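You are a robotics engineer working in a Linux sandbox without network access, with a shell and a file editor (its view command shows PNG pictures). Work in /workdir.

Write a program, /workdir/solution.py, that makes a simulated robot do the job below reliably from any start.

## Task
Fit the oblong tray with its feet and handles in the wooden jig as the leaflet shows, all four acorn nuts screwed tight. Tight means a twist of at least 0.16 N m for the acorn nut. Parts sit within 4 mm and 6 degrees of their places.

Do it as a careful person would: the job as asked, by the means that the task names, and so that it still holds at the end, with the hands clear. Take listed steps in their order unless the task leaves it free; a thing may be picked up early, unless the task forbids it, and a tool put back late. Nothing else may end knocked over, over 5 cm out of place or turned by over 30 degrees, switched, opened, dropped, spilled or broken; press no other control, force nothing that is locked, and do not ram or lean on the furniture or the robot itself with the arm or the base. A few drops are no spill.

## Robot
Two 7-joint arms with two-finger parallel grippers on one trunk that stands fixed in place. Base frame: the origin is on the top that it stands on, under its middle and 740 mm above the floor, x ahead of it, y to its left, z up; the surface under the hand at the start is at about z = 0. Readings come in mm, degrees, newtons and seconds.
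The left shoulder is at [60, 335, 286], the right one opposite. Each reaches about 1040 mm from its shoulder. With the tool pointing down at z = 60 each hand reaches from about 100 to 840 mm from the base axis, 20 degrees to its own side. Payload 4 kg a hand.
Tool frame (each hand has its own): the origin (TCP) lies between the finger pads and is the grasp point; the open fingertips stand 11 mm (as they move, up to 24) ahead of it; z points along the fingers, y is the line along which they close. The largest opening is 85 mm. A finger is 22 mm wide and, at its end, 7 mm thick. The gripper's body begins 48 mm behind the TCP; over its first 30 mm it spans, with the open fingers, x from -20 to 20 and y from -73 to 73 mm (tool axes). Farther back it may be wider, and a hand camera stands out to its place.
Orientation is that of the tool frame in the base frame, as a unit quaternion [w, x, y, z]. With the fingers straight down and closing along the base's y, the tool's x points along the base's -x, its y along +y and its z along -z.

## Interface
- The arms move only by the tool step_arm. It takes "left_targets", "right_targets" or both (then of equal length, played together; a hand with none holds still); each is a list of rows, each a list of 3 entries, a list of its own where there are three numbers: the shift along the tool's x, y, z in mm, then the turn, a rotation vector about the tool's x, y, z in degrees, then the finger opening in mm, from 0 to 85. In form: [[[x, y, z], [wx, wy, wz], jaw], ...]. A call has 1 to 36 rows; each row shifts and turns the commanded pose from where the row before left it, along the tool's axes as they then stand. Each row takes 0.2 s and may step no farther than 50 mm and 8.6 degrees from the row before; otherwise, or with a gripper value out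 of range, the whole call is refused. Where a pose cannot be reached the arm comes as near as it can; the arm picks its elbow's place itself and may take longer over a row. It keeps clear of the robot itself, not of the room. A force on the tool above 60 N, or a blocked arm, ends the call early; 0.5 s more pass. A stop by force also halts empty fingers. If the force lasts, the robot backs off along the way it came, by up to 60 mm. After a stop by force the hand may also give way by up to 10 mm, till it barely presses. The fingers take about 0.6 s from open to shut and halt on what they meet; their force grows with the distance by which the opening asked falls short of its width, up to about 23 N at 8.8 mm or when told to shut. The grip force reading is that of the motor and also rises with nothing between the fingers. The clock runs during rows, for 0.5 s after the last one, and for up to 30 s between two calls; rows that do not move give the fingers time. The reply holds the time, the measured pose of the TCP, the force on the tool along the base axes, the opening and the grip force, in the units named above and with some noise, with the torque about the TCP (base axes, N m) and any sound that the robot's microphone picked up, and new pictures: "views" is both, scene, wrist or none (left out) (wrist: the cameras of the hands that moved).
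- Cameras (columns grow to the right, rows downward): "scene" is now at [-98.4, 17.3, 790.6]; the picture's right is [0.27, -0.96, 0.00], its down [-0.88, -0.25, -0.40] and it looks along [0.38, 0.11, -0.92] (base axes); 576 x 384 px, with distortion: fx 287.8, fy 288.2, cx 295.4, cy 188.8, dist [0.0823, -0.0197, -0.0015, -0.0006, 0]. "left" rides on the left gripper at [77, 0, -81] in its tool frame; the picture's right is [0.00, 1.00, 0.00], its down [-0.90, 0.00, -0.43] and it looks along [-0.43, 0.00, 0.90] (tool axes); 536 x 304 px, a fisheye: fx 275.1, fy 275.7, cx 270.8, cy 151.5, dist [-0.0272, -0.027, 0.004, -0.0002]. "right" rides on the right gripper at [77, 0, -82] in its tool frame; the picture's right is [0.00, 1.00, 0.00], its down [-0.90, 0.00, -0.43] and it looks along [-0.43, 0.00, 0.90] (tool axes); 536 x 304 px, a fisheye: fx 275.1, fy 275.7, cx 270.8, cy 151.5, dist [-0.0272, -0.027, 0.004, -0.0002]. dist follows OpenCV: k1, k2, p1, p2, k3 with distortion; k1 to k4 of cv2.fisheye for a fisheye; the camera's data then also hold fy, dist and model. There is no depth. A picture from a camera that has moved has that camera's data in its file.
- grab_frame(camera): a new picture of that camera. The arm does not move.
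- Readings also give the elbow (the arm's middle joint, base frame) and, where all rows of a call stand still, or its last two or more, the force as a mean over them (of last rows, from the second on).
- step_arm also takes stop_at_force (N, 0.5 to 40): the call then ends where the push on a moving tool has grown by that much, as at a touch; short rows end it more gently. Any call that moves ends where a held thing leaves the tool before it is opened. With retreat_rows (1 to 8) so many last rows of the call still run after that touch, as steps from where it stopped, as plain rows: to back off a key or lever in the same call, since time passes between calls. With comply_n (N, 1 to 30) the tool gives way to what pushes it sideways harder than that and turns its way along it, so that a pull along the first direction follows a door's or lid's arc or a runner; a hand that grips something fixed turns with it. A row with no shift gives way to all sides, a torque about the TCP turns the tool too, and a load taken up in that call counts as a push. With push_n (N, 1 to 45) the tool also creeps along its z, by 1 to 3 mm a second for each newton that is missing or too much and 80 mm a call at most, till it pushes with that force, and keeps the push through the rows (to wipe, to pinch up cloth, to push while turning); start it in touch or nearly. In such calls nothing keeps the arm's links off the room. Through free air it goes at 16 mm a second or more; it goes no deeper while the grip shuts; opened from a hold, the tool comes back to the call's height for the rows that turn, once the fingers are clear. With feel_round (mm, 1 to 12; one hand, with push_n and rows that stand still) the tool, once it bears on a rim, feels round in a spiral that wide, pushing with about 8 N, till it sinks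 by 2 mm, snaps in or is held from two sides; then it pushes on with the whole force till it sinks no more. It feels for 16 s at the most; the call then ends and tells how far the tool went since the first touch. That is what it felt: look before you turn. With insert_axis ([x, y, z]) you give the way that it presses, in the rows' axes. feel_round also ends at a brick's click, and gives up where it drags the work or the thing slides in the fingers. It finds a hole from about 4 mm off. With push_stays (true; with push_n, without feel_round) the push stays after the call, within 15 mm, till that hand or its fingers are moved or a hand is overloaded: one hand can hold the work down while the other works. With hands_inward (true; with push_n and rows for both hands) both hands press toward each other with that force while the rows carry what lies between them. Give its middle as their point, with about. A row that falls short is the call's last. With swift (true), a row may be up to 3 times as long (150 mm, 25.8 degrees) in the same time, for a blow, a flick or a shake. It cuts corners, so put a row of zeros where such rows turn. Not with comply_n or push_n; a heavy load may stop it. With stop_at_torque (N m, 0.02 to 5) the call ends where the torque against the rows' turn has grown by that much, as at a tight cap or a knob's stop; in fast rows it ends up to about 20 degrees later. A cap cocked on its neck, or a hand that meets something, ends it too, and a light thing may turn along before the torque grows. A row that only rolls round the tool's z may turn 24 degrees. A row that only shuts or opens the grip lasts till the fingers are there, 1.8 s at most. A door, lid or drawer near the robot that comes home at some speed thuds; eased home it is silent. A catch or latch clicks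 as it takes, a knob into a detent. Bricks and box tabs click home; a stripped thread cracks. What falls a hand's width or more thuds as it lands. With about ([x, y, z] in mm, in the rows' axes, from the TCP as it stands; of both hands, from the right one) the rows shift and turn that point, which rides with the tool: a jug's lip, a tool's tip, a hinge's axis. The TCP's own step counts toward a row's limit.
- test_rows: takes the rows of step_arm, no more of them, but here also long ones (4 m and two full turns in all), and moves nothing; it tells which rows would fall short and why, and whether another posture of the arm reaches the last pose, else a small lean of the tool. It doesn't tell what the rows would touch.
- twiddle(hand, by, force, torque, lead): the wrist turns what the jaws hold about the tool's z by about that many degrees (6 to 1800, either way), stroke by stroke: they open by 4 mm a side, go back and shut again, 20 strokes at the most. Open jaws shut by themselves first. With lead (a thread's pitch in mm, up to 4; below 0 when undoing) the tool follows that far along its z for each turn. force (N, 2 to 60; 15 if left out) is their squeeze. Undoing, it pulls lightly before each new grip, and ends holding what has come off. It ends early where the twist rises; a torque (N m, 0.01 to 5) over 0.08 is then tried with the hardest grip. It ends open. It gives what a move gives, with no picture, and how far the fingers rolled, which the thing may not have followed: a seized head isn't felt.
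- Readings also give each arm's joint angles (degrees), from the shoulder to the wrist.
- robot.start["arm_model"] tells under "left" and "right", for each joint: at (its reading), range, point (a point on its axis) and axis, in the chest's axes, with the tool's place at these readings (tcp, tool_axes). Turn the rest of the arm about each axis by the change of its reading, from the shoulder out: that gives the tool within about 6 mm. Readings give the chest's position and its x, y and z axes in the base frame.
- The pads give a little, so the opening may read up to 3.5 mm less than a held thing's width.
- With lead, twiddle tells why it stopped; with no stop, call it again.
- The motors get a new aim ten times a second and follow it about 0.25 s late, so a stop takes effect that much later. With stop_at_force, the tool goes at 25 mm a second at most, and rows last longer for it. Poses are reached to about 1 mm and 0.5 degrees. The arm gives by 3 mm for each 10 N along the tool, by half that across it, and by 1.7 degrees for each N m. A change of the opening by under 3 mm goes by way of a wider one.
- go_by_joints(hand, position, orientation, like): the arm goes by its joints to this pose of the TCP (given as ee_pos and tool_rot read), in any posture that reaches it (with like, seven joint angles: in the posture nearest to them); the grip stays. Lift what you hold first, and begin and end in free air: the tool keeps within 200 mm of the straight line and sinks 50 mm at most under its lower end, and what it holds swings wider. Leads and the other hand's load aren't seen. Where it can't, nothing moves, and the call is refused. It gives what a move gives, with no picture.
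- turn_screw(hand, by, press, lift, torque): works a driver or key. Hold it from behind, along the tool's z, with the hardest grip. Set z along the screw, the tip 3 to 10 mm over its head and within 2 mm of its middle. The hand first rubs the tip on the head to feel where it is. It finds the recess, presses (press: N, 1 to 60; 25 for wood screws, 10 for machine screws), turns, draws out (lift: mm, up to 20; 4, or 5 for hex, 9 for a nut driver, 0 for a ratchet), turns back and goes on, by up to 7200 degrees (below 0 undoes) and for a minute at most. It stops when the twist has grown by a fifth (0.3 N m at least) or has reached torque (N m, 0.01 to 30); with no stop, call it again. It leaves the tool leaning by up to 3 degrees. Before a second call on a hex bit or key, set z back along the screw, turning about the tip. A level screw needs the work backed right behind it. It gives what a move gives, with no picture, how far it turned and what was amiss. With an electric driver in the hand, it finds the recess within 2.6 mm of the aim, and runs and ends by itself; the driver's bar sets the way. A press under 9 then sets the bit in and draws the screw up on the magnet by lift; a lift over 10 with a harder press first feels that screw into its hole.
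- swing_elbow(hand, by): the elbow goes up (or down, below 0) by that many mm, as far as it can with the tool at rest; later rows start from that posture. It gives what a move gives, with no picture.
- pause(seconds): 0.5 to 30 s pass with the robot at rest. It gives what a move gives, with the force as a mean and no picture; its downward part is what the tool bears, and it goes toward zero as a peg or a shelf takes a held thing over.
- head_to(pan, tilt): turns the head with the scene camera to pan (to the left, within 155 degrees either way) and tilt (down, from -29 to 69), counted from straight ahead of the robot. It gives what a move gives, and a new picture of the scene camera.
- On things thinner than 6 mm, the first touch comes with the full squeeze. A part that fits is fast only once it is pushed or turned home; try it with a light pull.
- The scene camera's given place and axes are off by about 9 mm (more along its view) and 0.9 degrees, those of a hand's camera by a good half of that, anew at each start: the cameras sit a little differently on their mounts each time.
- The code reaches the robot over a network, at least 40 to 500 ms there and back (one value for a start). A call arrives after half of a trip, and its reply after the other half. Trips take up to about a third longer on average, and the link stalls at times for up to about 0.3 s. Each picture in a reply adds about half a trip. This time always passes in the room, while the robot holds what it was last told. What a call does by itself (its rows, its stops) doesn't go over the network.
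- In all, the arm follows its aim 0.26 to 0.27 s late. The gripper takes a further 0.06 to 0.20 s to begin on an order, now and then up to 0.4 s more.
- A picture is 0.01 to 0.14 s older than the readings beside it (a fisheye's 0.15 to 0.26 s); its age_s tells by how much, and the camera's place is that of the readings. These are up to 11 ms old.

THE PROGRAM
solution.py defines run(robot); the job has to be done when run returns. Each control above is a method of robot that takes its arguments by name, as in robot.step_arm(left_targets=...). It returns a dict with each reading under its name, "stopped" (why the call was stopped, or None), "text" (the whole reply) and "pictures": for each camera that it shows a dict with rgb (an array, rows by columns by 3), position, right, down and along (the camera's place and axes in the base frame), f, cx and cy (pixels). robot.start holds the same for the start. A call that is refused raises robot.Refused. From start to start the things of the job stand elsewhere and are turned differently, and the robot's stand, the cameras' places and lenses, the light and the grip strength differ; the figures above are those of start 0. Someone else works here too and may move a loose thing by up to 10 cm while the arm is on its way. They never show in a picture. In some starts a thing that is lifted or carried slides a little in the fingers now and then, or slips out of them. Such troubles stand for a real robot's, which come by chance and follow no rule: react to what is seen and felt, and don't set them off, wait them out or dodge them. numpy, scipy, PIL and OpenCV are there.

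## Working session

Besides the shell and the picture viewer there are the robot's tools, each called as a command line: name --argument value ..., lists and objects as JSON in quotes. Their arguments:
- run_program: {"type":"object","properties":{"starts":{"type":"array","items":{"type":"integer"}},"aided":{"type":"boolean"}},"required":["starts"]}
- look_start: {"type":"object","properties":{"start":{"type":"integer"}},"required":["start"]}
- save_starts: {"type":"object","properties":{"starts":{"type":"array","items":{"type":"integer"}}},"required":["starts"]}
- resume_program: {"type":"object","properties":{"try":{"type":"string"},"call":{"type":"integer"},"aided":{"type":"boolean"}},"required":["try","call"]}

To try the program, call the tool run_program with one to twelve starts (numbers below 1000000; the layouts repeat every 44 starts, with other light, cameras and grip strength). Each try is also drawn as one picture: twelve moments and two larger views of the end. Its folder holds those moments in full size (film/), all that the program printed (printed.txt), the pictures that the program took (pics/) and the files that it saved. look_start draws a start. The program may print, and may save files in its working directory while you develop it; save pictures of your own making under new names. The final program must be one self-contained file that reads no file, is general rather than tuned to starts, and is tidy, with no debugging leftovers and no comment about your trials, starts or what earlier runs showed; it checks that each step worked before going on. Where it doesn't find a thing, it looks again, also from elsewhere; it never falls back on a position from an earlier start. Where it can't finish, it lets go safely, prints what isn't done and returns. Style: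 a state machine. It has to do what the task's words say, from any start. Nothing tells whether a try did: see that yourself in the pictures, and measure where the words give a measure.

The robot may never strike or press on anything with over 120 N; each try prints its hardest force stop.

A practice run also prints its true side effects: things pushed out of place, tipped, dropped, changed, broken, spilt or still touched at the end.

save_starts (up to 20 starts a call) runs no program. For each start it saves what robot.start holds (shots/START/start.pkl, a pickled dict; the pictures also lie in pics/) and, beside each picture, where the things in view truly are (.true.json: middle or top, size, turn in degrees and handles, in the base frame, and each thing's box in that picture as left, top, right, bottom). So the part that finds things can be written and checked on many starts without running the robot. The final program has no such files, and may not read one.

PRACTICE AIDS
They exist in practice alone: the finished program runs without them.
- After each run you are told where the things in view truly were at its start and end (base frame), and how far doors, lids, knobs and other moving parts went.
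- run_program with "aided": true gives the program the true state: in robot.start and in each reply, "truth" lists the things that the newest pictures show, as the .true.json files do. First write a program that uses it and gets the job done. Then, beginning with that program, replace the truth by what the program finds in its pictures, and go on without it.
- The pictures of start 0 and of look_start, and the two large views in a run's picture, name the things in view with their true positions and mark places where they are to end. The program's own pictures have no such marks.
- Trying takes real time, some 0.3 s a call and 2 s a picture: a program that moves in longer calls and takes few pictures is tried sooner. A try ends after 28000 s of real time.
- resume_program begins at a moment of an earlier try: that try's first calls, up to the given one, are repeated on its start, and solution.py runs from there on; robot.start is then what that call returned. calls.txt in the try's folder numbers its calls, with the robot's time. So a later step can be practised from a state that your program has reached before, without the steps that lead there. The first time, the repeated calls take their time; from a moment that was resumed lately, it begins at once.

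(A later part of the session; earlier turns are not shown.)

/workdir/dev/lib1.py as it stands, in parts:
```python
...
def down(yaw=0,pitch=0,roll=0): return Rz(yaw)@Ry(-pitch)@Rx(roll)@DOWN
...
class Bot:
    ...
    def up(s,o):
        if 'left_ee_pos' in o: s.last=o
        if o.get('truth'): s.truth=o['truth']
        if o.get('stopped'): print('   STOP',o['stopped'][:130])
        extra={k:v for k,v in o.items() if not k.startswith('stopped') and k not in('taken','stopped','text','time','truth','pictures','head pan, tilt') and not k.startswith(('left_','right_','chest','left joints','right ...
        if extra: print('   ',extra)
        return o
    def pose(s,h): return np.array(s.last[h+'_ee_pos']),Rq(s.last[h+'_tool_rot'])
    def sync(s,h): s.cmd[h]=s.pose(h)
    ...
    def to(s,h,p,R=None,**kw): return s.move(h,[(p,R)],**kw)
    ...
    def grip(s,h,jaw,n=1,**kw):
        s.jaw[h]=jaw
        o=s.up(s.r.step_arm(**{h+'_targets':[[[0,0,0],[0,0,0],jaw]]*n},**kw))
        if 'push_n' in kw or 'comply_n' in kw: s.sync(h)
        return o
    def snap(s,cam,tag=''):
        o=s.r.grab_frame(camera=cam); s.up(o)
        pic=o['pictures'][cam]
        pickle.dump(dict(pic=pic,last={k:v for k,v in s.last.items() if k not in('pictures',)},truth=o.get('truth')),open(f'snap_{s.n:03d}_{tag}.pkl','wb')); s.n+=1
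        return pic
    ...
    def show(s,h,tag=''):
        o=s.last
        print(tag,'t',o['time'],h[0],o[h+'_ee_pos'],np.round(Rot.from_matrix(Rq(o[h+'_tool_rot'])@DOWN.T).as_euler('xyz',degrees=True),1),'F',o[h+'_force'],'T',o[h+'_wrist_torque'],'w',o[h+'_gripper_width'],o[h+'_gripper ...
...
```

View /workdir/tmp/m.png

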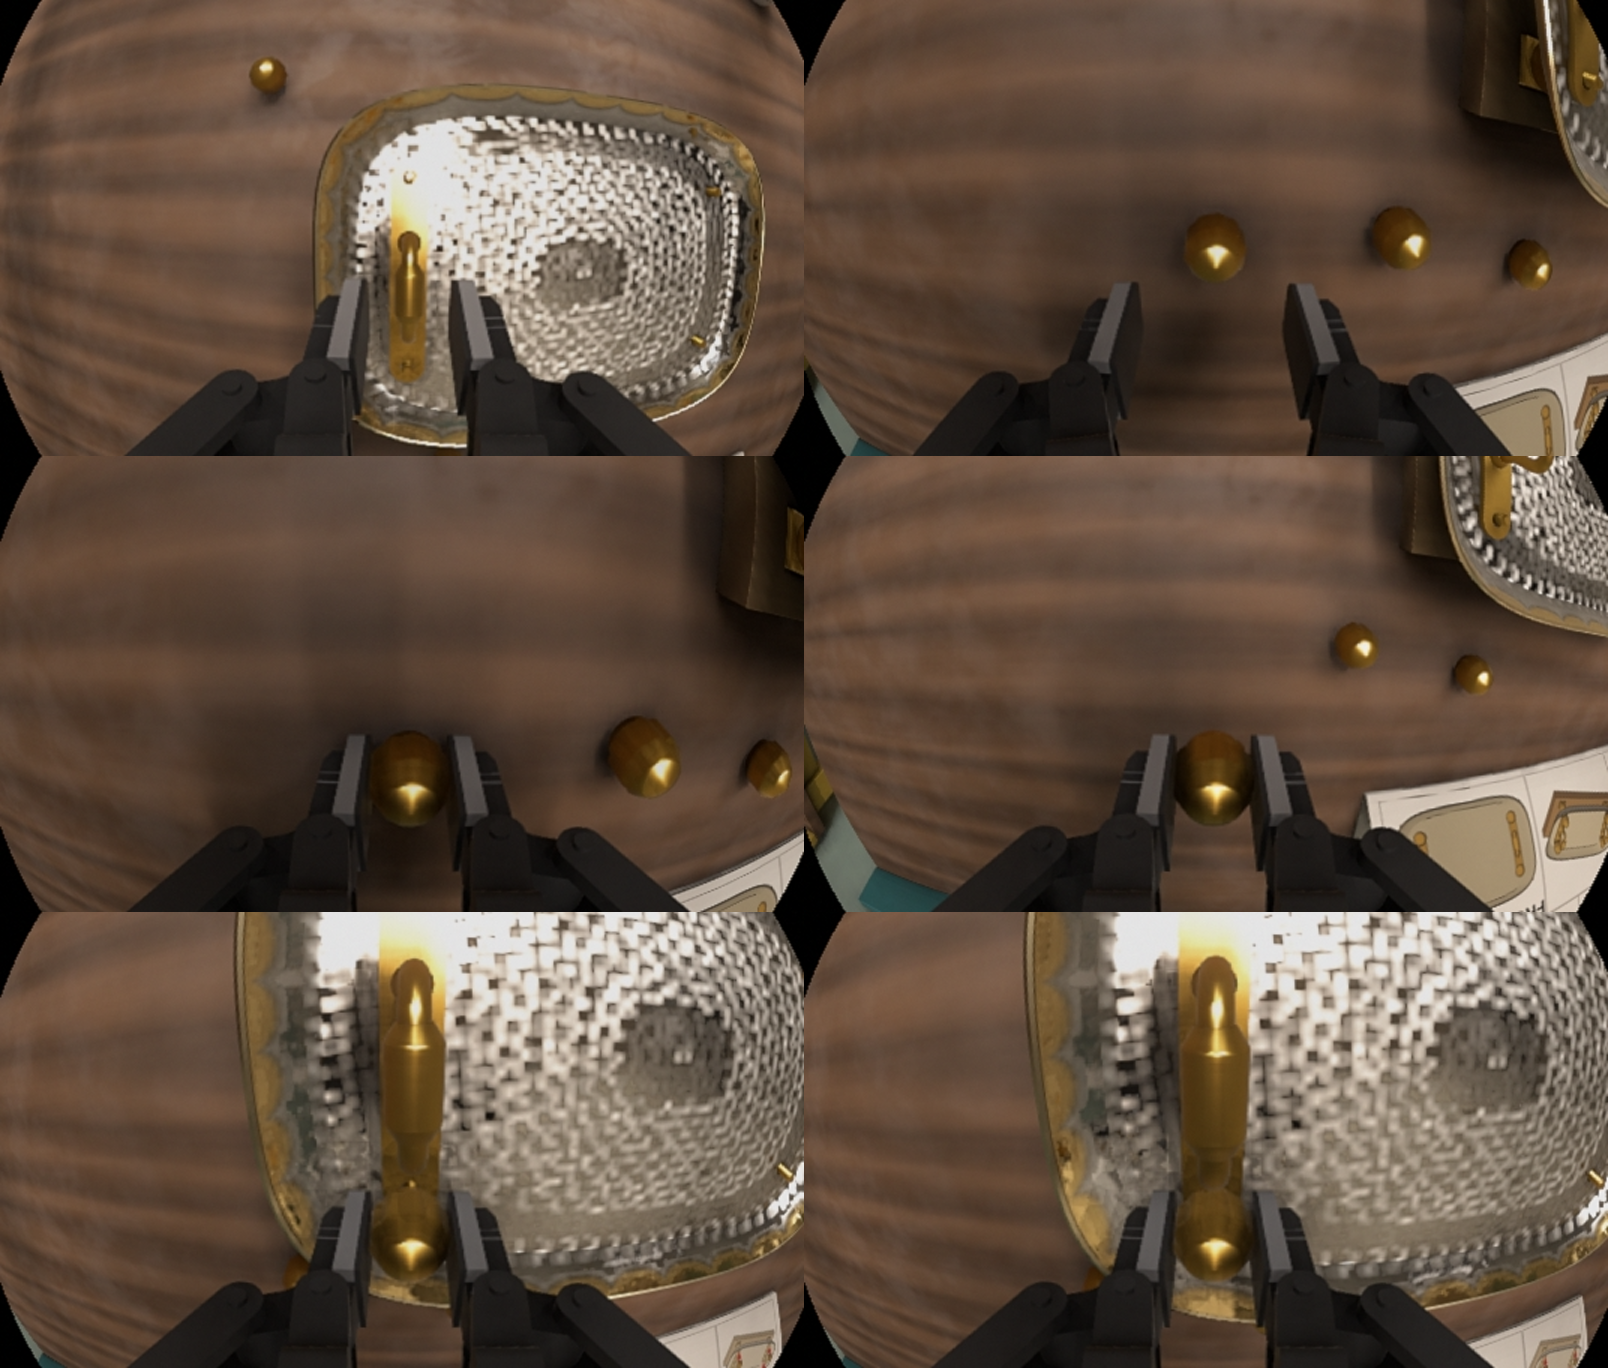

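resume_program --try "015_start0" --call 218 --aided true

```text
start 0: the program ran to its end; ended at 681 s after 10 calls; force stops 0; side effects: none; picture: runs/016_start0/film.png
truly, at the start (base frame, mm): tray foot middle [242.0, 104.0, 24.0], turned -92.0 degrees; tray foot middle [261.0, 17.0, 24.0], turned 95.0 degrees; tray foot middle [348.0, -113.0, 24.0], turned -56.0 degrees; tray foot middle [526.0, -305.0, 24.0], turned 172.0 degrees; oblong tray middle [326.0, 377.0, 12.0], turned 25.0 degrees; tray handle middle [105.0, -205.0, 25.0], turned -114.0 degrees; tray handle middle [208.0, -333.0, 25.0], turned 89.0 degrees; acorn nut middle [520.0, -188.0, 15.0], turned -7.0 degrees; acorn nut middle [257.0, -146.0, 15.0], turned 94.0 degrees; acorn nut middle [532.0, -20.0, 15.0], turned -94.0 degrees; acorn nut middle [516.0, -109.0, 15.0], turned -133.0 degrees; leaflet middle [717.0, 136.0, 133.0], turned -88.0 degrees
truly, at the end (base frame, mm): tray foot middle [432.0, 152.0, 35.0], turned -90.0 degrees; tray foot middle [328.0, 152.0, 35.0], turned 90.0 degrees; oblong tray middle [346.0, -19.0, 49.0], turned -49.0 degrees; tray handle middle [105.0, -205.0, 25.0], turned -114.0 degrees; tray handle middle [415.0, -98.0, 81.0], turned 136.0 degrees; acorn nut middle [454.0, -63.0, 75.0], turned 132.0 degrees; acorn nut middle [257.0, -146.0, 15.0], turned 94.0 degrees; acorn nut middle [532.0, -20.0, 15.0], turned -94.0 degrees; acorn nut middle [516.0, -109.0, 15.0], turned -133.0 degrees; leaflet middle [717.0, 136.0, 133.0], turned -88.0 degrees
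 71.0] -97.0 2 [56.0, 86.0]
    {'fingers rolled': 180.0, 'strokes': 2}
tw 180 t 541.5 r [434.4, -52.1, 84.0] [-0.4  0.1 89.8] F [4.8, -0.3, 1.2] T [-0.02, 0.05, -0.01] w 36.3 0.1
, 1.2]
right_mean force: [3.31, -0.04, 0.62]
right_wrist_torque: [-0.02, 0.05, -0.01]
right_gripper_width: 36.3
right_gripper_force: 0.1
right_joint angles: [53.0, 38.0, 24.8, 101.2, -20.9, 45.1, -108.1]
right_elbow: [221.8, -127.1, 615.9]
chest position: [-0.0, 0.1, 285.7]
chest axes: [[1.0, 0.0, 0.0], [0.0, 1.0, 0.0], [0.0, 0.0, 1.0]]
head pan, tilt: [15.7, 66.4]
fingers rolled: 180.0
strokes: 2
    acorn nut [430.0, -52.0, 70.0] 83.0 2 [55.0, 85.0]
    {'fingers rolled': 360.0, 'strokes': 4}
tw 360 t 584.5 r [431.3, -52.2, 84.1] [-0.2 -0.5 23.5] F [0.1, 0.0, -0.1] T [0.0, -0.01, -0.01] w 56.6 0.1
.0, -0.1]
right_mean force: [-0.09, 0.16, 0.0]
right_wrist_torque: [0.0, -0.01, -0.01]
right_gripper_width: 56.6
right_gripper_force: 0.1
right_joint angles: [64.6, 41.9, 43.4, 102.5, -36.5, 49.9, -160.7]
right_elbow: [191.0, -76.5, 595.5]
chest position: [-0.0, 0.1, 285.7]
chest axes: [[1.0, 0.0, 0.0], [0.0, 1.0, 0.0], [0.0, 0.0, 1.0]]
head pan, tilt: [15.7, 66.4]
fingers rolled: 360.0
strokes: 4
    acorn nut [432.0, -52.0, 69.0] 85.0 0 [54.0, 83.0]
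    {'fingers rolled': 126.0, 'strokes': 3}
tw 360 t 648.5 r [431.5, -54.2, 89.7] [-0.3 -1.2 64.4] F [0.3, -0.1, 0.3] T [-0.02, -0.02, -0.02] w 84.5 0.1
0.3]
right_mean force: [-0.52, 0.42, -0.42]
right_wrist_torque: [-0.02, -0.02, -0.02]
right_gripper_width: 84.5
right_gripper_force: 0.1
right_joint angles: [58.8, 38.3, 34.4, 103.0, -29.5, 46.6, -125.5]
right_elbow: [203.5, -108.1, 613.1]
chest position: [-0.0, 0.1, 285.7]
chest axes: [[1.0, 0.0, 0.0], [0.0, 1.0, 0.0], [0.0, 0.0, 1.0]]
head pan, tilt: [15.7, 66.4]
fingers rolled: 126.0
strokes: 3
    acorn nut [434.0, -51.0, 76.0] -12.0 2 [61.0, 91.0]
   STOP the grip shut on nothing
    {'fingers rolled': 240.0, 'strokes': 2}
tw 720 t 680.9 r [428.4, -48.5, 94.3] [  -0.5    1.1 -175.8] F [0.6, -0.2, 0.1] T [-0.05, -0.01, 0.0] w 0.0 18.3
, 0.02, -0.08]
right_wrist_torque: [-0.05, -0.01, 0.0]
right_gripper_width: 0.0
right_gripper_force: 18.3
right_joint angles: [38.5, 34.8, 1.8, 101.6, -1.2, 42.5, -32.1]
right_elbow: [250.1, -186.2, 634.3]
chest position: [-0.0, 0.1, 285.7]
chest axes: [[1.0, 0.0, 0.0], [0.0, 1.0, 0.0], [0.0, 0.0, 1.0]]
head pan, tilt: [15.7, 66.4]
fingers rolled: 240.0
strokes: 2
stopped: the grip shut on nothing
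    acorn nut [454.0, -63.0, 75.0] 132.0 0 [61.0, 90.0]
```

```bash
cd /workdir; cat > dev/e15.py <<'EOF'
def run(robot):
    b=Bot(robot); h='right'; b.jaw[h]=0
    def nut():
        b.snap(h,'n'); s=''
        for t in b.truth:
            if ('nut' in t['name'] or 'foot' in t['name']) and np.hypot(t['centre'][0]-432,t['centre'][1]+52)<30: s+=f"   {t['name']} {t['centre']} {t['yaw']} {t['tilt']} {t['foot_top_z']}"
        print(s)
    p,R=b.pose(h)
    b.to(h,p,down(-48),astep=16,push_n=2) if 0 else None
    def roll(a,n,jaw,dz=0): return [[[0,0,dz/n],[0,0,a/n],jaw]]*n
    o=b.up(robot.step_arm(right_targets=roll(48,3,0))); b.show(h,'first'); nut()
    for i in range(40):
        o=b.up(robot.step_arm(right_targets=roll(0,1,30)+roll(-96,4,30)+[[[0,0,0.2],[0,0,0],30]]+roll(0,1,0)))
        o=b.up(robot.step_arm(right_targets=roll(96,8,0),stop_at_torque=0.12)); b.show(h,f'stroke {i}')
        if i%4==0 or o['stopped']: nut()
        if o['stopped']: print(o['stopped']); break
EOF
cat dev/lib1.py dev/e15.py > solution.py
```

```text
(no output)
```

resume_program --try "015_start0" --call 218 --aided true

```text
start 0: the program ran to its end; ended at 670 s after 55 calls; force stops 0; side effects: ft nut0 is still touched; picture: runs/017_start0/film.png
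truly, at the start (base frame, mm): tray foot middle [242.0, 104.0, 24.0], turned -92.0 degrees; tray foot middle [261.0, 17.0, 24.0], turned 95.0 degrees; tray foot middle [348.0, -113.0, 24.0], turned -56.0 degrees; tray foot middle [526.0, -305.0, 24.0], turned 172.0 degrees; oblong tray middle [326.0, 377.0, 12.0], turned 25.0 degrees; tray handle middle [105.0, -205.0, 25.0], turned -114.0 degrees; tray handle middle [208.0, -333.0, 25.0], turned 89.0 degrees; acorn nut middle [520.0, -188.0, 15.0], turned -7.0 degrees; acorn nut middle [257.0, -146.0, 15.0], turned 94.0 degrees; acorn nut middle [532.0, -20.0, 15.0], turned -94.0 degrees; acorn nut middle [516.0, -109.0, 15.0], turned -133.0 degrees; leaflet middle [717.0, 136.0, 133.0], turned -88.0 degrees
truly, at the end (base frame, mm): tray foot middle [432.0, 152.0, 35.0], turned -90.0 degrees; tray foot middle [328.0, 152.0, 35.0], turned 90.0 degrees; tray foot middle [328.0, -52.0, 35.0], turned -180.0 degrees; oblong tray middle [379.0, 49.0, 55.0], turned -90.0 degrees; tray handle middle [105.0, -205.0, 25.0], turned -114.0 degrees; tray handle middle [381.0, -53.0, 71.0], turned 90.0 degrees; acorn nut middle [432.0, -52.0, 64.0], turned -29.0 degrees; acorn nut middle [257.0, -146.0, 15.0], turned 94.0 degrees; acorn nut middle [532.0, -20.0, 15.0], turned -94.0 degrees; acorn nut middle [516.0, -109.0, 15.0], turned -133.0 degrees; leaflet middle [717.0, 136.0, 133.0], turned -88.0 degrees
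.2  -0.2 -48.2] F [0.7, -0.4, 0.0] T [0.0, 0.03, -0.09] w 23.9 22.1
stroke 6 t 569.0 r [431.4, -51.5, 80.9] [  0.   -0.1 -48.2] F [0.9, 2.8, 0.2] T [0.14, 0.03, 0.02] w 23.9 23.2
stroke 7 t 575.0 r [431.5, -51.6, 81.0] [ -0.2  -0.2 -48.2] F [0.9, 0.2, 0.6] T [0.02, 0.0, 0.0] w 23.5 22.7
stroke 8 t 581.1 r [431.5, -52.1, 80.5] [  0.2  -0.2 -48.4] F [3.0, 0.3, -0.2] T [0.02, -0.1, 0.02] w 23.5 22.6
   acorn nut [432.0, -52.0, 68.0] 159.0 0 [53.0, 83.0]
stroke 9 t 587.4 r [431.6, -51.7, 80.0] [  0.3  -0.  -48.2] F [3.7, 0.7, -0.4] T [0.01, -0.09, 0.03] w 23.5 23.3
stroke 10 t 594.2 r [431.5, -51.5, 79.5] [ -0.2  -0.2 -48.1] F [0.0, 0.4, -1.6] T [-0.02, -0.07, -0.02] w 23.5 22.5
stroke 11 t 600.9 r [431.6, -51.5, 80.9] [  0.   -0.1 -48.3] F [0.7, 0.7, 5.9] T [-0.02, -0.02, 0.03] w 23.5 23.0
stroke 12 t 607.5 r [431.9, -51.7, 79.7] [ -0.1  -0.  -48.2] F [-0.2, 0.9, 0.0] T [0.02, -0.03, -0.03] w 23.9 23.1
   acorn nut [432.0, -52.0, 67.0] 135.0 0 [52.0, 81.0]
stroke 13 t 613.9 r [431.9, -52.0, 79.5] [  0.2   0.1 -48. ] F [0.0, 1.9, -0.2] T [0.07, -0.01, -0.03] w 23.9 22.7
stroke 14 t 620.0 r [431.5, -51.8, 78.3] [  0.3  -0.4 -48.2] F [2.4, 1.0, -0.5] T [0.12, -0.06, 0.01] w 23.9 23.0
stroke 15 t 626.4 r [432.2, -51.9, 79.1] [  0.1   0.  -48.2] F [2.3, 0.4, -1.0] T [0.08, -0.11, -0.03] w 23.9 22.7
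stroke 16 t 632.5 r [431.7, -51.9, 78.4] [  0.    0.  -48.4] F [0.6, -0.2, 0.5] T [0.01, 0.04, 0.0] w 23.9 22.6
   acorn nut [432.0, -52.0, 66.0] 110.0 0 [51.0, 80.0]
stroke 17 t 638.8 r [431.7, -51.5, 78.8] [  0.1   0.  -48.1] F [0.3, -0.4, 0.1] T [0.09, -0.05, -0.01] w 23.9 22.7
stroke 18 t 644.8 r [431.6, -51.7, 78.5] [  0.1   0.  -48.2] F [-0.8, 2.2, -0.9] T [0.11, -0.01, 0.03] w 23.9 22.8
stroke 19 t 651.8 r [431.6, -51.7, 77.7] [ -0.1  -0.2 -48. ] F [0.4, 0.7, -2.4] T [0.04, -0.04, -0.01] w 23.9 22.9
stroke 20 t 658.5 r [431.8, -51.9, 78.3] [ -0.1   0.2 -48.4] F [-0.9, 2.1, 3.0] T [0.03, 0.01, 0.01] w 23.9 23.6
   acorn nut [432.0, -52.0, 65.0] 87.0 0 [50.0, 79.0]
stroke 21 t 665.2 r [431.5, -51.6, 78.0] [ -0.    0.1 -47.9] F [-0.2, 2.3, 0.5] T [0.04, 0.09, 0.02] w 23.9 22.9
   STOP stopped in row 3 (right hand): the torque grew by the amount asked; the commanded pose is now the measured one
stroke 22 t 669.9 r [432.2, -52.1, 78.8] [ 0.1 -0.  32. ] F [0.3, 0.7, 0.4] T [0.01, -0.01, -0.19] w 23.6 22.5
   acorn nut [432.0, -52.0, 64.0] -29.0 0 [50.0, 79.0]
stopped in row 3 (right hand): the torque grew by the amount asked; the commanded pose is now the measured one
```

```bash
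cd /workdir; cat runs/017_start0/printed.txt | cut -c1-200
```

```text
first t 525.7 r [431.3, -52.1, 82.1] [  0.1  -0.5 -47.9] F [-0.3, -0.3, -2.6] T [0.06, 0.0, -0.01] w 23.8 22.5
   acorn nut [431.0, -52.0, 70.0] -56.0 1 [56.0, 85.0]
stroke 0 t 531.9 r [431.4, -51.6, 82.6] [ -0.1  -0.  -48.3] F [-1.0, -0.4, 2.5] T [0.0, 0.03, -0.02] w 23.8 22.4
   acorn nut [432.0, -52.0, 70.0] -152.0 0 [56.0, 85.0]
stroke 1 t 537.9 r [431.9, -52.4, 81.6] [  0.   0. -48.] F [1.6, -0.8, 0.4] T [-0.02, 0.0, 0.01] w 23.8 23.0
stroke 2 t 544.1 r [431.9, -52.0, 81.3] [  0.    0.  -48.1] F [-0.5, -1.1, 0.5] T [0.01, -0.04, -0.04] w 23.8 23.4
stroke 3 t 550.4 r [431.6, -51.8, 81.3] [ -0.    0.1 -48. ] F [-0.4, 0.2, 1.0] T [0.08, -0.02, -0.01] w 23.3 23.6
stroke 4 t 556.5 r [431.9, -51.4, 81.2] [ -0.1  -0.  -48. ] F [0.2, 0.1, 0.3] T [-0.03, -0.04, -0.01] w 23.6 22.7
   acorn nut [432.0, -52.0, 69.0] -176.0 0 [54.0, 84.0]
stroke 5 t 563.0 r [431.7, -51.6, 81.1] [ -0.2  -0.2 -48.2] F [0.7, -0.4, 0.0] T [0.0, 0.03, -0.09] w 23.9 22.1
stroke 6 t 569.0 r [431.4, -51.5, 80.9] [  0.   -0.1 -48.2] F [0.9, 2.8, 0.2] T [0.14, 0.03, 0.02] w 23.9 23.2
stroke 7 t 575.0 r [431.5, -51.6, 81.0] [ -0.2  -0.2 -48.2] F [0.9, 0.2, 0.6] T [0.02, 0.0, 0.0] w 23.5 22.7
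stroke 8 t 581.1 r [431.5, -52.1, 80.5] [  0.2  -0.2 -48.4] F [3.0, 0.3, -0.2] T [0.02, -0.1, 0.02] w 23.5 22.6
   acorn nut [432.0, -52.0, 68.0] 159.0 0 [53.0, 83.0]
stroke 9 t 587.4 r [431.6, -51.7, 80.0] [  0.3  -0.  -48.2] F [3.7, 0.7, -0.4] T [0.01, -0.09, 0.03] w 23.5 23.3
stroke 10 t 594.2 r [431.5, -51.5, 79.5] [ -0.2  -0.2 -48.1] F [0.0, 0.4, -1.6] T [-0.02, -0.07, -0.02] w 23.5 22.5
stroke 11 t 600.9 r [431.6, -51.5, 80.9] [  0.   -0.1 -48.3] F [0.7, 0.7, 5.9] T [-0.02, -0.02, 0.03] w 23.5 23.0
stroke 12 t 607.5 r [431.9, -51.7, 79.7] [ -0.1  -0.  -48.2] F [-0.2, 0.9, 0.0] T [0.02, -0.03, -0.03] w 23.9 23.1
   acorn nut [432.0, -52.0, 67.0] 135.0 0 [52.0, 81.0]
stroke 13 t 613.9 r [431.9, -52.0, 79.5] [  0.2   0.1 -48. ] F [0.0, 1.9, -0.2] T [0.07, -0.01, -0.03] w 23.9 22.7
stroke 14 t 620.0 r [431.5, -51.8, 78.3] [  0.3  -0.4 -48.2] F [2.4, 1.0, -0.5] T [0.12, -0.06, 0.01] w 23.9 23.0
stroke 15 t 626.4 r [432.2, -51.9, 79.1] [  0.1   0.  -48.2] F [2.3, 0.4, -1.0] T [0.08, -0.11, -0.03] w 23.9 22.7
stroke 16 t 632.5 r [431.7, -51.9, 78.4] [  0.    0.  -48.4] F [0.6, -0.2, 0.5] T [0.01, 0.04, 0.0] w 23.9 22.6
   acorn nut [432.0, -52.0, 66.0] 110.0 0 [51.0, 80.0]
stroke 17 t 638.8 r [431.7, -51.5, 78.8] [  0.1   0.  -48.1] F [0.3, -0.4, 0.1] T [0.09, -0.05, -0.01] w 23.9 22.7
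stroke 18 t 644.8 r [431.6, -51.7, 78.5] [  0.1   0.  -48.2] F [-0.8, 2.2, -0.9] T [0.11, -0.01, 0.03] w 23.9 22.8
stroke 19 t 651.8 r [431.6, -51.7, 77.7] [ -0.1  -0.2 -48. ] F [0.4, 0.7, -2.4] T [0.04, -0.04, -0.01] w 23.9 22.9
stroke 20 t 658.5 r [431.8, -51.9, 78.3] [ -0.1   0.2 -48.4] F [-0.9, 2.1, 3.0] T [0.03, 0.01, 0.01] w 23.9 23.6
   acorn nut [432.0, -52.0, 65.0] 87.0 0 [50.0, 79.0]
stroke 21 t 665.2 r [431.5, -51.6, 78.0] [ -0.    0.1 -47.9] F [-0.2, 2.3, 0.5] T [0.04, 0.09, 0.02] w 23.9 22.9
   STOP stopped in row 3 (right hand): the torque grew by the amount asked; the commanded pose is now the measured one
stroke 22 t 669.9 r [432.2, -52.1, 78.8] [ 0.1 -0.  32. ] F [0.3, 0.7, 0.4] T [0.01, -0.01, -0.19] w 23.6 22.5
   acorn nut [432.0, -52.0, 64.0] -29.0 0 [50.0, 79.0]
stopped in row 3 (right hand): the torque grew by the amount asked; the commanded pose is now the measured one
```

```bash
cd /workdir; tail -2 runs/017_start0/calls.txt; cat > dev/e16.py <<'EOF'
def run(robot):
    b=Bot(robot); h='right'; b.jaw[h]=0
    def nut():
        b.snap(h,'n'); s=''
        for t in b.truth:
            if ('nut' in t['name'] or 'foot' in t['name']) and np.hypot(t['centre'][0]-432,t['centre'][1]+52)<30: s+=f"   {t['name']} {t['centre']} {t['yaw']} {t['tilt']} {t['foot_top_z']}"
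        print(s)
    def roll(a,n,jaw,dz=0): return [[[0,0,dz/n],[0,0,a/n],jaw]]*n
    o=b.up(robot.pause(seconds=1)); b.show(h); print(o['text'])
    for i in range(24):
        o=b.up(robot.step_arm(right_targets=roll(3,2,0)+roll(0,2,0))); b.show(h,f's {i}'); print([l for l in o['text'].split('\n') if 'ound' in l or 'heard' in l])
        if i%3==0: nut()
EOF
cat dev/lib1.py dev/e16.py > solution.py
```

```text
272 669.9 s step_arm
273 670.1 s grab_frame
```

resume_program --try "017_start0" --call 273 --aided true

```text
start 0: the program ran to its end; ended at 711 s after 33 calls; force stops 0; side effects: ft nut0 is still touched; picture: runs/018_start0/film.png
truly, at the start (base frame, mm): tray foot middle [242.0, 104.0, 24.0], turned -92.0 degrees; tray foot middle [261.0, 17.0, 24.0], turned 95.0 degrees; tray foot middle [348.0, -113.0, 24.0], turned -56.0 degrees; tray foot middle [526.0, -305.0, 24.0], turned 172.0 degrees; oblong tray middle [326.0, 377.0, 12.0], turned 25.0 degrees; tray handle middle [105.0, -205.0, 25.0], turned -114.0 degrees; tray handle middle [208.0, -333.0, 25.0], turned 89.0 degrees; acorn nut middle [520.0, -188.0, 15.0], turned -7.0 degrees; acorn nut middle [257.0, -146.0, 15.0], turned 94.0 degrees; acorn nut middle [532.0, -20.0, 15.0], turned -94.0 degrees; acorn nut middle [516.0, -109.0, 15.0], turned -133.0 degrees; leaflet middle [717.0, 136.0, 133.0], turned -88.0 degrees
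truly, at the end (base frame, mm): tray foot middle [432.0, 152.0, 35.0], turned -90.0 degrees; tray foot middle [328.0, 152.0, 35.0], turned 90.0 degrees; tray foot middle [328.0, -52.0, 35.0], turned 180.0 degrees; oblong tray middle [380.0, 50.0, 55.0], turned -90.0 degrees; tray handle middle [105.0, -205.0, 25.0], turned -114.0 degrees; tray handle middle [380.0, -52.0, 71.0], turned 90.0 degrees; acorn nut middle [432.0, -52.0, 64.0], turned -36.0 degrees; acorn nut middle [257.0, -146.0, 15.0], turned 94.0 degrees; acorn nut middle [532.0, -20.0, 15.0], turned -94.0 degrees; acorn nut middle [516.0, -109.0, 15.0], turned -133.0 degrees; leaflet middle [717.0, 136.0, 133.0], turned -88.0 degrees
52.2, 78.6] [ 0.   0.1 17.8] F [-2.4, -0.8, -0.1] T [-0.01, 0.04, 0.15] w 23.7 22.6
[]
s 5 t 681.3 r [432.0, -52.0, 78.6] [ 0.1  0.1 14.7] F [-0.1, -0.3, -0.1] T [0.0, 0.03, 0.18] w 23.7 23.1
[]
s 6 t 682.8 r [432.3, -52.1, 78.7] [ 0.1  0.1 11.6] F [0.2, -1.2, 0.0] T [0.0, 0.02, 0.1] w 23.7 23.1
[]
   acorn nut [432.0, -52.0, 64.0] -33.0 0 [50.0, 79.0]
s 7 t 684.6 r [432.2, -52.1, 78.7] [0.  0.1 8.7] F [0.7, -0.8, 0.0] T [0.04, -0.02, 0.05] w 23.7 23.1
[]
s 8 t 686.1 r [431.9, -52.1, 78.7] [0.  0.1 5.6] F [-0.8, 0.1, -2.5] T [0.03, 0.05, 0.1] w 23.7 23.1
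[]
s 9 t 687.5 r [432.3, -52.1, 78.7] [0.  0.1 2.3] F [1.2, -0.7, 0.4] T [0.02, 0.05, 0.12] w 23.9 22.6
[]
   acorn nut [432.0, -52.0, 64.0] -33.0 0 [50.0, 79.0]
s 10 t 689.3 r [432.1, -52.1, 78.7] [-0.   0.1 -0.2] F [-1.0, 0.2, 1.2] T [0.02, 0.02, 0.12] w 23.9 22.8
[]
s 11 t 690.8 r [432.1, -52.1, 78.7] [-0.   0.1 -3.3] F [0.0, 0.2, -0.3] T [0.03, 0.01, 0.12] w 23.9 22.9
[]
s 12 t 692.3 r [432.0, -52.1, 78.7] [-0.   0.1 -6.1] F [0.2, 0.0, -0.2] T [0.0, -0.01, 0.16] w 23.9 23.0
[]
   acorn nut [432.0, -52.0, 64.0] -34.0 0 [50.0, 79.0]
s 13 t 694.0 r [431.9, -52.1, 78.7] [-0.   0.1 -9.1] F [-0.6, 0.3, 0.1] T [0.0, 0.0, 0.24] w 23.9 22.4
[]
s 14 t 695.5 r [431.9, -52.1, 78.6] [ -0.    0.1 -12.2] F [-0.1, -0.3, 0.1] T [-0.03, 0.0, 0.2] w 23.9 22.9
[]
s 15 t 697.8 r [431.6, -51.9, 78.5] [  0.1   0.2 -15.5] F [-0.3, 0.2, 0.9] T [0.03, 0.04, 0.15] w 23.9 22.8
[]
   acorn nut [432.0, -52.0, 64.0] -35.0 0 [50.0, 79.0]
s 16 t 699.5 r [431.9, -51.9, 78.5] [ -0.1   0.3 -18.1] F [-2.3, -1.6, -0.8] T [-0.02, 0.0, 0.11] w 23.9 23.1
[]
s 17 t 701.0 r [432.1, -52.1, 78.7] [  0.2   0.2 -21.3] F [-1.1, -0.8, -0.9] T [0.06, -0.05, 0.15] w 23.9 22.5
[]
s 18 t 702.5 r [432.0, -51.9, 78.8] [ -0.    0.2 -24.1] F [-2.5, -2.3, -0.3] T [0.02, 0.02, 0.19] w 23.9 23.1
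[]
   acorn nut [432.0, -52.0, 64.0] -35.0 0 [50.0, 79.0]
s 19 t 704.3 r [432.2, -52.2, 78.9] [ -0.1   0.2 -27.3] F [1.4, -1.9, -0.5] T [-0.01, 0.02, 0.19] w 23.9 22.5
[]
s 20 t 705.8 r [431.7, -51.9, 78.9] [ -0.3   0.2 -30.2] F [-0.3, -0.2, -1.7] T [-0.06, -0.01, 0.18] w 24.3 22.6
[]
s 21 t 707.2 r [431.7, -51.9, 79.0] [ -0.2   0.2 -33.4] F [0.6, 1.1, -0.1] T [0.0, -0.02, 0.13] w 24.3 23.0
[]
   acorn nut [432.0, -52.0, 64.0] -36.0 0 [50.0, 79.0]
s 22 t 709.0 r [432.1, -52.2, 79.0] [ -0.    0.1 -36.4] F [0.2, -0.3, -0.4] T [-0.02, -0.05, 0.08] w 24.3 23.2
[]
s 23 t 710.5 r [432.3, -52.3, 79.0] [ -0.1   0.2 -39.3] F [-2.1, -2.1, 0.4] T [0.03, 0.02, 0.14] w 24.3 23.2
[]
```

```bash
cd /workdir; cat runs/018_start0/printed.txt | cut -c1-200 | grep -v '^\[\]'
```

```text
 t 671.9 r [432.2, -52.1, 78.9] [ 0.1 -0.  32.3] F [1.7, 1.1, 0.1] T [0.0, -0.02, -0.05] w 23.4 22.8
time: 671.9
left_ee_pos: [351.2, 398.4, 299.9]
left_tool_rot: [0.0, 0.172, 0.985, -0.001]
left_force: [-0.1, -0.3, 0.1]
left_mean force: [0.02, -0.19, -0.1]
left_wrist_torque: [0.0, 0.0, 0.0]
left_gripper_width: 13.7
left_gripper_force: 0.0
left_joint angles: [95.6, -37.3, 68.8, 109.4, 34.4, 86.7, 165.9]
left_elbow: [95.5, 581.7, 620.4]
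right_ee_pos: [432.2, -52.1, 78.9]
right_tool_rot: [0.0, -0.278, 0.96, 0.001]
right_force: [1.7, 1.1, 0.1]
right_mean force: [1.09, 0.69, 0.25]
right_wrist_torque: [0.0, -0.02, -0.05]
right_gripper_width: 23.4
right_gripper_force: 22.8
right_joint angles: [-2.7, 66.5, -78.5, 99.2, 67.9, 75.8, 120.9]
right_elbow: [442.3, -359.6, 458.5]
chest position: [-0.0, 0.1, 285.7]
chest axes: [[1.0, 0.0, 0.0], [0.0, 1.0, 0.0], [0.0, 0.0, 1.0]]
head pan, tilt: [15.7, 66.4]
s 0 t 673.4 r [432.1, -52.1, 78.8] [ 0.1 -0.  29.7] F [0.1, -0.5, -1.1] T [0.0, 0.0, 0.17] w 23.4 22.5
   acorn nut [432.0, -52.0, 64.0] -29.0 0 [50.0, 79.0]
s 1 t 675.1 r [431.8, -52.1, 78.8] [-0.  -0.1 26.9] F [2.9, 0.0, 0.7] T [0.01, -0.05, 0.13] w 23.3 23.1
s 2 t 676.6 r [431.5, -52.2, 78.6] [-0.  -0.1 23.7] F [-0.6, -0.3, 0.3] T [0.01, 0.01, 0.17] w 23.6 22.4
s 3 t 678.1 r [431.4, -52.2, 78.6] [-0.  -0.1 20.9] F [0.5, 0.4, -0.4] T [-0.03, 0.02, 0.18] w 23.6 22.6
   acorn nut [432.0, -52.0, 64.0] -32.0 0 [50.0, 79.0]
s 4 t 679.8 r [431.6, -52.2, 78.6] [ 0.   0.1 17.8] F [-2.4, -0.8, -0.1] T [-0.01, 0.04, 0.15] w 23.7 22.6
s 5 t 681.3 r [432.0, -52.0, 78.6] [ 0.1  0.1 14.7] F [-0.1, -0.3, -0.1] T [0.0, 0.03, 0.18] w 23.7 23.1
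s 6 t 682.8 r [432.3, -52.1, 78.7] [ 0.1  0.1 11.6] F [0.2, -1.2, 0.0] T [0.0, 0.02, 0.1] w 23.7 23.1
   acorn nut [432.0, -52.0, 64.0] -33.0 0 [50.0, 79.0]
s 7 t 684.6 r [432.2, -52.1, 78.7] [0.  0.1 8.7] F [0.7, -0.8, 0.0] T [0.04, -0.02, 0.05] w 23.7 23.1
s 8 t 686.1 r [431.9, -52.1, 78.7] [0.  0.1 5.6] F [-0.8, 0.1, -2.5] T [0.03, 0.05, 0.1] w 23.7 23.1
s 9 t 687.5 r [432.3, -52.1, 78.7] [0.  0.1 2.3] F [1.2, -0.7, 0.4] T [0.02, 0.05, 0.12] w 23.9 22.6
   acorn nut [432.0, -52.0, 64.0] -33.0 0 [50.0, 79.0]
s 10 t 689.3 r [432.1, -52.1, 78.7] [-0.   0.1 -0.2] F [-1.0, 0.2, 1.2] T [0.02, 0.02, 0.12] w 23.9 22.8
s 11 t 690.8 r [432.1, -52.1, 78.7] [-0.   0.1 -3.3] F [0.0, 0.2, -0.3] T [0.03, 0.01, 0.12] w 23.9 22.9
s 12 t 692.3 r [432.0, -52.1, 78.7] [-0.   0.1 -6.1] F [0.2, 0.0, -0.2] T [0.0, -0.01, 0.16] w 23.9 23.0
   acorn nut [432.0, -52.0, 64.0] -34.0 0 [50.0, 79.0]
s 13 t 694.0 r [431.9, -52.1, 78.7] [-0.   0.1 -9.1] F [-0.6, 0.3, 0.1] T [0.0, 0.0, 0.24] w 23.9 22.4
s 14 t 695.5 r [431.9, -52.1, 78.6] [ -0.    0.1 -12.2] F [-0.1, -0.3, 0.1] T [-0.03, 0.0, 0.2] w 23.9 22.9
s 15 t 697.8 r [431.6, -51.9, 78.5] [  0.1   0.2 -15.5] F [-0.3, 0.2, 0.9] T [0.03, 0.04, 0.15] w 23.9 22.8
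   acorn nut [432.0, -52.0, 64.0] -35.0 0 [50.0, 79.0]
s 16 t 699.5 r [431.9, -51.9, 78.5] [ -0.1   0.3 -18.1] F [-2.3, -1.6, -0.8] T [-0.02, 0.0, 0.11] w 23.9 23.1
s 17 t 701.0 r [432.1, -52.1, 78.7] [  0.2   0.2 -21.3] F [-1.1, -0.8, -0.9] T [0.06, -0.05, 0.15] w 23.9 22.5
s 18 t 702.5 r [432.0, -51.9, 78.8] [ -0.    0.2 -24.1] F [-2.5, -2.3, -0.3] T [0.02, 0.02, 0.19] w 23.9 23.1
   acorn nut [432.0, -52.0, 64.0] -35.0 0 [50.0, 79.0]
s 19 t 704.3 r [432.2, -52.2, 78.9] [ -0.1   0.2 -27.3] F [1.4, -1.9, -0.5] T [-0.01, 0.02, 0.19] w 23.9 22.5
s 20 t 705.8 r [431.7, -51.9, 78.9] [ -0.3   0.2 -30.2] F [-0.3, -0.2, -1.7] T [-0.06, -0.01, 0.18] w 24.3 22.6
s 21 t 707.2 r [431.7, -51.9, 79.0] [ -0.2   0.2 -33.4] F [0.6, 1.1, -0.1] T [0.0, -0.02, 0.13] w 24.3 23.0
   acorn nut [432.0, -52.0, 64.0] -36.0 0 [50.0, 79.0]
s 22 t 709.0 r [432.1, -52.2, 79.0] [ -0.    0.1 -36.4] F [0.2, -0.3, -0.4] T [-0.02, -0.05, 0.08] w 24.3 23.2
s 23 t 710.5 r [432.3, -52.3, 79.0] [ -0.1   0.2 -39.3] F [-2.1, -2.1, 0.4] T [0.03, 0.02, 0.14] w 24.3 23.2
```

```bash
cd /workdir; grep -E "^tw|rolled'|acorn|STOP|joint angles" runs/016_start0/printed.txt | cut -c1-200; cat > dev/e17.py <<'EOF'
def run(robot):
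    b=Bot(robot); h='right'; b.jaw[h]=0
    def nut():
        b.snap(h,'n'); s=''
        for t in b.truth:
            if ('nut' in t['name'] or 'foot' in t['name']) and np.hypot(t['centre'][0]-432,t['centre'][1]+52)<30: s+=f"   {t['name']} {t['centre']} {t['yaw']} {t['tilt']} {t['foot_top_z']}"
        print(s)
    def roll(a,n,jaw,dz=0): return [[[0,0,dz/n],[0,0,a/n],jaw]]*n
    for by,force,torque in((30,15,0.2),(30,60,0.25),(30,60,0.3),(40,60,0.4),(40,60,0.6),(40,60,1.0)):
        b.sync(h); b.grip(h,30); b.to(h,[432,-52,78],down(15)); b.show(h,'before')
        o=b.up(robot.twiddle(hand=h,by=by,force=force,torque=torque,lead=1)); b.show(h,f'tw {by} {force} {torque}'); print(o['text'].split('head pan')[1][20:]); nut()
EOF
cat dev/lib1.py dev/e17.py > solution.py
```

```text
    {'fingers rolled': 90.0, 'strokes': 2}
tw 90 t 531.7 r [434.0, -52.0, 83.7] [  0.6  -0.1 -90.2] F [3.9, 0.2, 0.9] T [-0.01, 0.0, -0.01] w 36.0 0.0
right_joint angles: [19.3, 40.0, -26.9, 99.9, 24.5, 45.7, 31.7]
    acorn nut [430.0, -52.0, 71.0] -97.0 2 [56.0, 86.0]
    {'fingers rolled': 180.0, 'strokes': 2}
tw 180 t 541.5 r [434.4, -52.1, 84.0] [-0.4  0.1 89.8] F [4.8, -0.3, 1.2] T [-0.02, 0.05, -0.01] w 36.3 0.1
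right_joint angles: [53.0, 38.0, 24.8, 101.2, -20.9, 45.1, -108.1]
    acorn nut [430.0, -52.0, 70.0] 83.0 2 [55.0, 85.0]
    {'fingers rolled': 360.0, 'strokes': 4}
tw 360 t 584.5 r [431.3, -52.2, 84.1] [-0.2 -0.5 23.5] F [0.1, 0.0, -0.1] T [0.0, -0.01, -0.01] w 56.6 0.1
right_joint angles: [64.6, 41.9, 43.4, 102.5, -36.5, 49.9, -160.7]
    acorn nut [432.0, -52.0, 69.0] 85.0 0 [54.0, 83.0]
    {'fingers rolled': 126.0, 'strokes': 3}
tw 360 t 648.5 r [431.5, -54.2, 89.7] [-0.3 -1.2 64.4] F [0.3, -0.1, 0.3] T [-0.02, -0.02, -0.02] w 84.5 0.1
right_joint angles: [58.8, 38.3, 34.4, 103.0, -29.5, 46.6, -125.5]
    acorn nut [434.0, -51.0, 76.0] -12.0 2 [61.0, 91.0]
   STOP the grip shut on nothing
    {'fingers rolled': 240.0, 'strokes': 2}
tw 720 t 680.9 r [428.4, -48.5, 94.3] [  -0.5    1.1 -175.8] F [0.6, -0.2, 0.1] T [-0.05, -0.01, 0.0] w 0.0 18.3
right_joint angles: [38.5, 34.8, 1.8, 101.6, -1.2, 42.5, -32.1]
    acorn nut [454.0, -63.0, 75.0] 132.0 0 [61.0, 90.0]
```

resume_program --try "017_start0" --call 273 --aided true

```text
start 0: the program ran to its end; ended at 739 s after 24 calls; force stops 0; side effects: none; picture: runs/019_start0/film.png
truly, at the start (base frame, mm): tray foot middle [242.0, 104.0, 24.0], turned -92.0 degrees; tray foot middle [261.0, 17.0, 24.0], turned 95.0 degrees; tray foot middle [348.0, -113.0, 24.0], turned -56.0 degrees; tray foot middle [526.0, -305.0, 24.0], turned 172.0 degrees; oblong tray middle [326.0, 377.0, 12.0], turned 25.0 degrees; tray handle middle [105.0, -205.0, 25.0], turned -114.0 degrees; tray handle middle [208.0, -333.0, 25.0], turned 89.0 degrees; acorn nut middle [520.0, -188.0, 15.0], turned -7.0 degrees; acorn nut middle [257.0, -146.0, 15.0], turned 94.0 degrees; acorn nut middle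 [532.0, -20.0, 15.0], turned -94.0 degrees; acorn nut middle [516.0, -109.0, 15.0], turned -133.0 degrees; leaflet middle [717.0, 136.0, 133.0], turned -88.0 degrees
truly, at the end (base frame, mm): tray foot middle [432.0, 152.0, 35.0], turned -90.0 degrees; tray foot middle [328.0, 152.0, 35.0], turned 90.0 degrees; tray foot middle [328.0, -52.0, 35.0], turned -180.0 degrees; oblong tray middle [380.0, 50.0, 55.0], turned -91.0 degrees; tray handle middle [105.0, -205.0, 25.0], turned -114.0 degrees; tray handle middle [380.0, -52.0, 71.0], turned 90.0 degrees; acorn nut middle [432.0, -52.0, 64.0], turned -37.0 degrees; acorn nut middle [257.0, -146.0, 15.0], turned 94.0 degrees; acorn nut middle [532.0, -20.0, 15.0], turned -94.0 degrees; acorn nut middle [516.0, -109.0, 15.0], turned -133.0 degrees; leaflet middle [717.0, 136.0, 133.0], turned -88.0 degrees
before t 672.6 r [431.6, -51.6, 78.5] [ 0.   0.  15.5] F [-0.5, -0.3, 0.3] T [0.02, 0.0, 0.0] w 29.6 0.1
   STOP the twist at the wrist rose to the torque asked for
    {'fingers rolled': 2.0, 'strokes': 2}
tw 30 15 0.2 t 685.2 r [432.5, -52.1, 78.4] [-0.1 -0.1 -1.8] F [-0.2, -0.3, -0.7] T [-0.02, 0.06, 0.01] w 36.7 0.1

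fingers rolled: 2.0
strokes: 2
stopped: the twist at the wrist rose to the torque asked for
   acorn nut [432.0, -52.0, 64.0] -29.0 0 [50.0, 79.0]
before t 687.8 r [431.6, -52.1, 78.1] [-0.  -0.1 15.1] F [0.3, 0.1, 0.1] T [0.03, 0.0, -0.01] w 29.8 0.1
   STOP the twist at the wrist rose to the torque asked for
    {'fingers rolled': 17.0, 'strokes': 2}
tw 30 60 0.25 t 702.0 r [432.0, -51.9, 78.1] [-0.1 -0.1 -7.3] F [-0.3, 0.6, 0.4] T [0.03, -0.01, -0.03] w 37.7 0.1

fingers rolled: 17.0
strokes: 2
stopped: the twist at the wrist rose to the torque asked for
   acorn nut [432.0, -52.0, 64.0] -32.0 0 [50.0, 79.0]
before t 704.6 r [432.0, -52.1, 78.6] [ 0.1 -0.1 15.2] F [0.0, -0.1, 0.0] T [0.0, -0.01, 0.0] w 29.9 0.1
    {'fingers rolled': 30.0, 'strokes': 1}
tw 30 60 0.3 t 710.8 r [431.6, -51.9, 78.2] [  0.   -0.1 -14.9] F [-0.6, 0.1, -0.4] T [-0.04, 0.0, -0.01] w 36.4 0.0

fingers rolled: 30.0
strokes: 1
   acorn nut [432.0, -52.0, 64.0] -34.0 0 [50.0, 79.0]
before t 713.7 r [432.5, -51.8, 78.0] [ 0.1  0.1 15.2] F [0.1, -0.6, 0.2] T [-0.02, 0.01, 0.03] w 29.6 0.1
    {'fingers rolled': 40.0, 'strokes': 1}
tw 40 60 0.4 t 720.8 r [432.5, -52.3, 78.1] [ -0.    0.2 -25. ] F [-0.5, 0.4, -1.1] T [-0.07, -0.05, 0.02] w 37.1 0.0

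fingers rolled: 40.0
strokes: 1
   acorn nut [432.0, -52.0, 64.0] -35.0 0 [50.0, 79.0]
before t 723.9 r [432.0, -51.6, 77.6] [ 0.3  0.2 15.4] F [1.1, 0.4, 0.7] T [0.0, 0.01, 0.02] w 30.2 0.2
    {'fingers rolled': 40.0, 'strokes': 1}
tw 40 60 0.6 t 729.5 r [431.9, -51.9, 77.7] [  0.    0.4 -25. ] F [0.1, 0.2, 0.6] T [0.02, 0.01, 0.0] w 36.8 0.0

fingers rolled: 40.0
strokes: 1
   acorn nut [432.0, -52.0, 64.0] -36.0 0 [50.0, 79.0]
before t 732.5 r [431.4, -51.7, 78.4] [-0.3 -0.2 15.3] F [0.0, 0.9, 0.6] T [-0.01, -0.02, 0.0] w 30.0 0.1
    {'fingers rolled': 40.0, 'strokes': 1}
tw 40 60 1.0 t 738.5 r [431.6, -51.8, 78.1] [ -0.1  -0.5 -25.1] F [-0.7, -0.1, -0.3] T [0.02, 0.01, 0.0] w 36.9 0.0

fingers rolled: 40.0
strokes: 1
   acorn nut [432.0, -52.0, 64.0] -37.0 0 [50.0, 79.0]
```

```bash
cd /workdir; cat runs/019_start0/printed.txt | cut -c1-250 | grep -v '^\[\]'
```

```text
before t 672.6 r [431.6, -51.6, 78.5] [ 0.   0.  15.5] F [-0.5, -0.3, 0.3] T [0.02, 0.0, 0.0] w 29.6 0.1
   STOP the twist at the wrist rose to the torque asked for
    {'fingers rolled': 2.0, 'strokes': 2}
tw 30 15 0.2 t 685.2 r [432.5, -52.1, 78.4] [-0.1 -0.1 -1.8] F [-0.2, -0.3, -0.7] T [-0.02, 0.06, 0.01] w 36.7 0.1

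fingers rolled: 2.0
strokes: 2
stopped: the twist at the wrist rose to the torque asked for
   acorn nut [432.0, -52.0, 64.0] -29.0 0 [50.0, 79.0]
before t 687.8 r [431.6, -52.1, 78.1] [-0.  -0.1 15.1] F [0.3, 0.1, 0.1] T [0.03, 0.0, -0.01] w 29.8 0.1
   STOP the twist at the wrist rose to the torque asked for
    {'fingers rolled': 17.0, 'strokes': 2}
tw 30 60 0.25 t 702.0 r [432.0, -51.9, 78.1] [-0.1 -0.1 -7.3] F [-0.3, 0.6, 0.4] T [0.03, -0.01, -0.03] w 37.7 0.1

fingers rolled: 17.0
strokes: 2
stopped: the twist at the wrist rose to the torque asked for
   acorn nut [432.0, -52.0, 64.0] -32.0 0 [50.0, 79.0]
before t 704.6 r [432.0, -52.1, 78.6] [ 0.1 -0.1 15.2] F [0.0, -0.1, 0.0] T [0.0, -0.01, 0.0] w 29.9 0.1
    {'fingers rolled': 30.0, 'strokes': 1}
tw 30 60 0.3 t 710.8 r [431.6, -51.9, 78.2] [  0.   -0.1 -14.9] F [-0.6, 0.1, -0.4] T [-0.04, 0.0, -0.01] w 36.4 0.0

fingers rolled: 30.0
strokes: 1
   acorn nut [432.0, -52.0, 64.0] -34.0 0 [50.0, 79.0]
before t 713.7 r [432.5, -51.8, 78.0] [ 0.1  0.1 15.2] F [0.1, -0.6, 0.2] T [-0.02, 0.01, 0.03] w 29.6 0.1
    {'fingers rolled': 40.0, 'strokes': 1}
tw 40 60 0.4 t 720.8 r [432.5, -52.3, 78.1] [ -0.    0.2 -25. ] F [-0.5, 0.4, -1.1] T [-0.07, -0.05, 0.02] w 37.1 0.0

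fingers rolled: 40.0
strokes: 1
   acorn nut [432.0, -52.0, 64.0] -35.0 0 [50.0, 79.0]
before t 723.9 r [432.0, -51.6, 77.6] [ 0.3  0.2 15.4] F [1.1, 0.4, 0.7] T [0.0, 0.01, 0.02] w 30.2 0.2
    {'fingers rolled': 40.0, 'strokes': 1}
tw 40 60 0.6 t 729.5 r [431.9, -51.9, 77.7] [  0.    0.4 -25. ] F [0.1, 0.2, 0.6] T [0.02, 0.01, 0.0] w 36.8 0.0

fingers rolled: 40.0
strokes: 1
   acorn nut [432.0, -52.0, 64.0] -36.0 0 [50.0, 79.0]
before t 732.5 r [431.4, -51.7, 78.4] [-0.3 -0.2 15.3] F [0.0, 0.9, 0.6] T [-0.01, -0.02, 0.0] w 30.0 0.1
    {'fingers rolled': 40.0, 'strokes': 1}
tw 40 60 1.0 t 738.5 r [431.6, -51.8, 78.1] [ -0.1  -0.5 -25.1] F [-0.7, -0.1, -0.3] T [0.02, 0.01, 0.0] w 36.9 0.0

fingers rolled: 40.0
strokes: 1
   acorn nut [432.0, -52.0, 64.0] -37.0 0 [50.0, 79.0]
```

```bash
cd /workdir; tail -8 runs/017_start0/calls.txt; cat > dev/e18.py <<'EOF'
def run(robot):
    b=Bot(robot); h='right'; b.jaw[h]=0
    def nut():
        b.snap(h,'n'); s=''
        for t in b.truth:
            if ('nut' in t['name'] or 'foot' in t['name']) and np.hypot(t['centre'][0]-432,t['centre'][1]+52)<30: s+=f"   {t['name']} {t['centre']} {t['yaw']} {t['tilt']} {t['foot_top_z']}"
        print(s)
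    def roll(a,n,jaw,dz=0): return [[[0,0,dz/n],[0,0,a/n],jaw]]*n
    nut()
    for th in (0.04,0.06,0.08,0.1,0.12,0.14,0.16,0.18,0.2,0.22,0.24,0.26,0.28,0.3):
        b.sync(h); b.grip(h,30); b.to(h,[432,-52,77.5],down(44)); b.grip(h,0); b.show(h,'before')
        o=b.up(robot.step_arm(right_targets=roll(36,36,0),stop_at_torque=th)); b.show(h,f'th {th}'); nut()
    for th in (0.1,0.12,0.14,0.16,0.18,0.2,0.22,0.24):
        b.sync(h); b.grip(h,30); b.to(h,[432,-52,77.5],down(-16)); b.grip(h,0); b.show(h,'before')
        o=b.up(robot.step_arm(right_targets=roll(-36,36,0),stop_at_torque=th)); b.show(h,f'undo th {th}'); nut()
EOF
cat dev/lib1.py dev/e18.py > solution.py
```

```text
266 656.2 s step_arm
267 658.5 s step_arm
268 658.7 s grab_frame
269 662.9 s step_arm
270 665.2 s step_arm
271 668.7 s step_arm
272 669.9 s step_arm
273 670.1 s grab_frame
```

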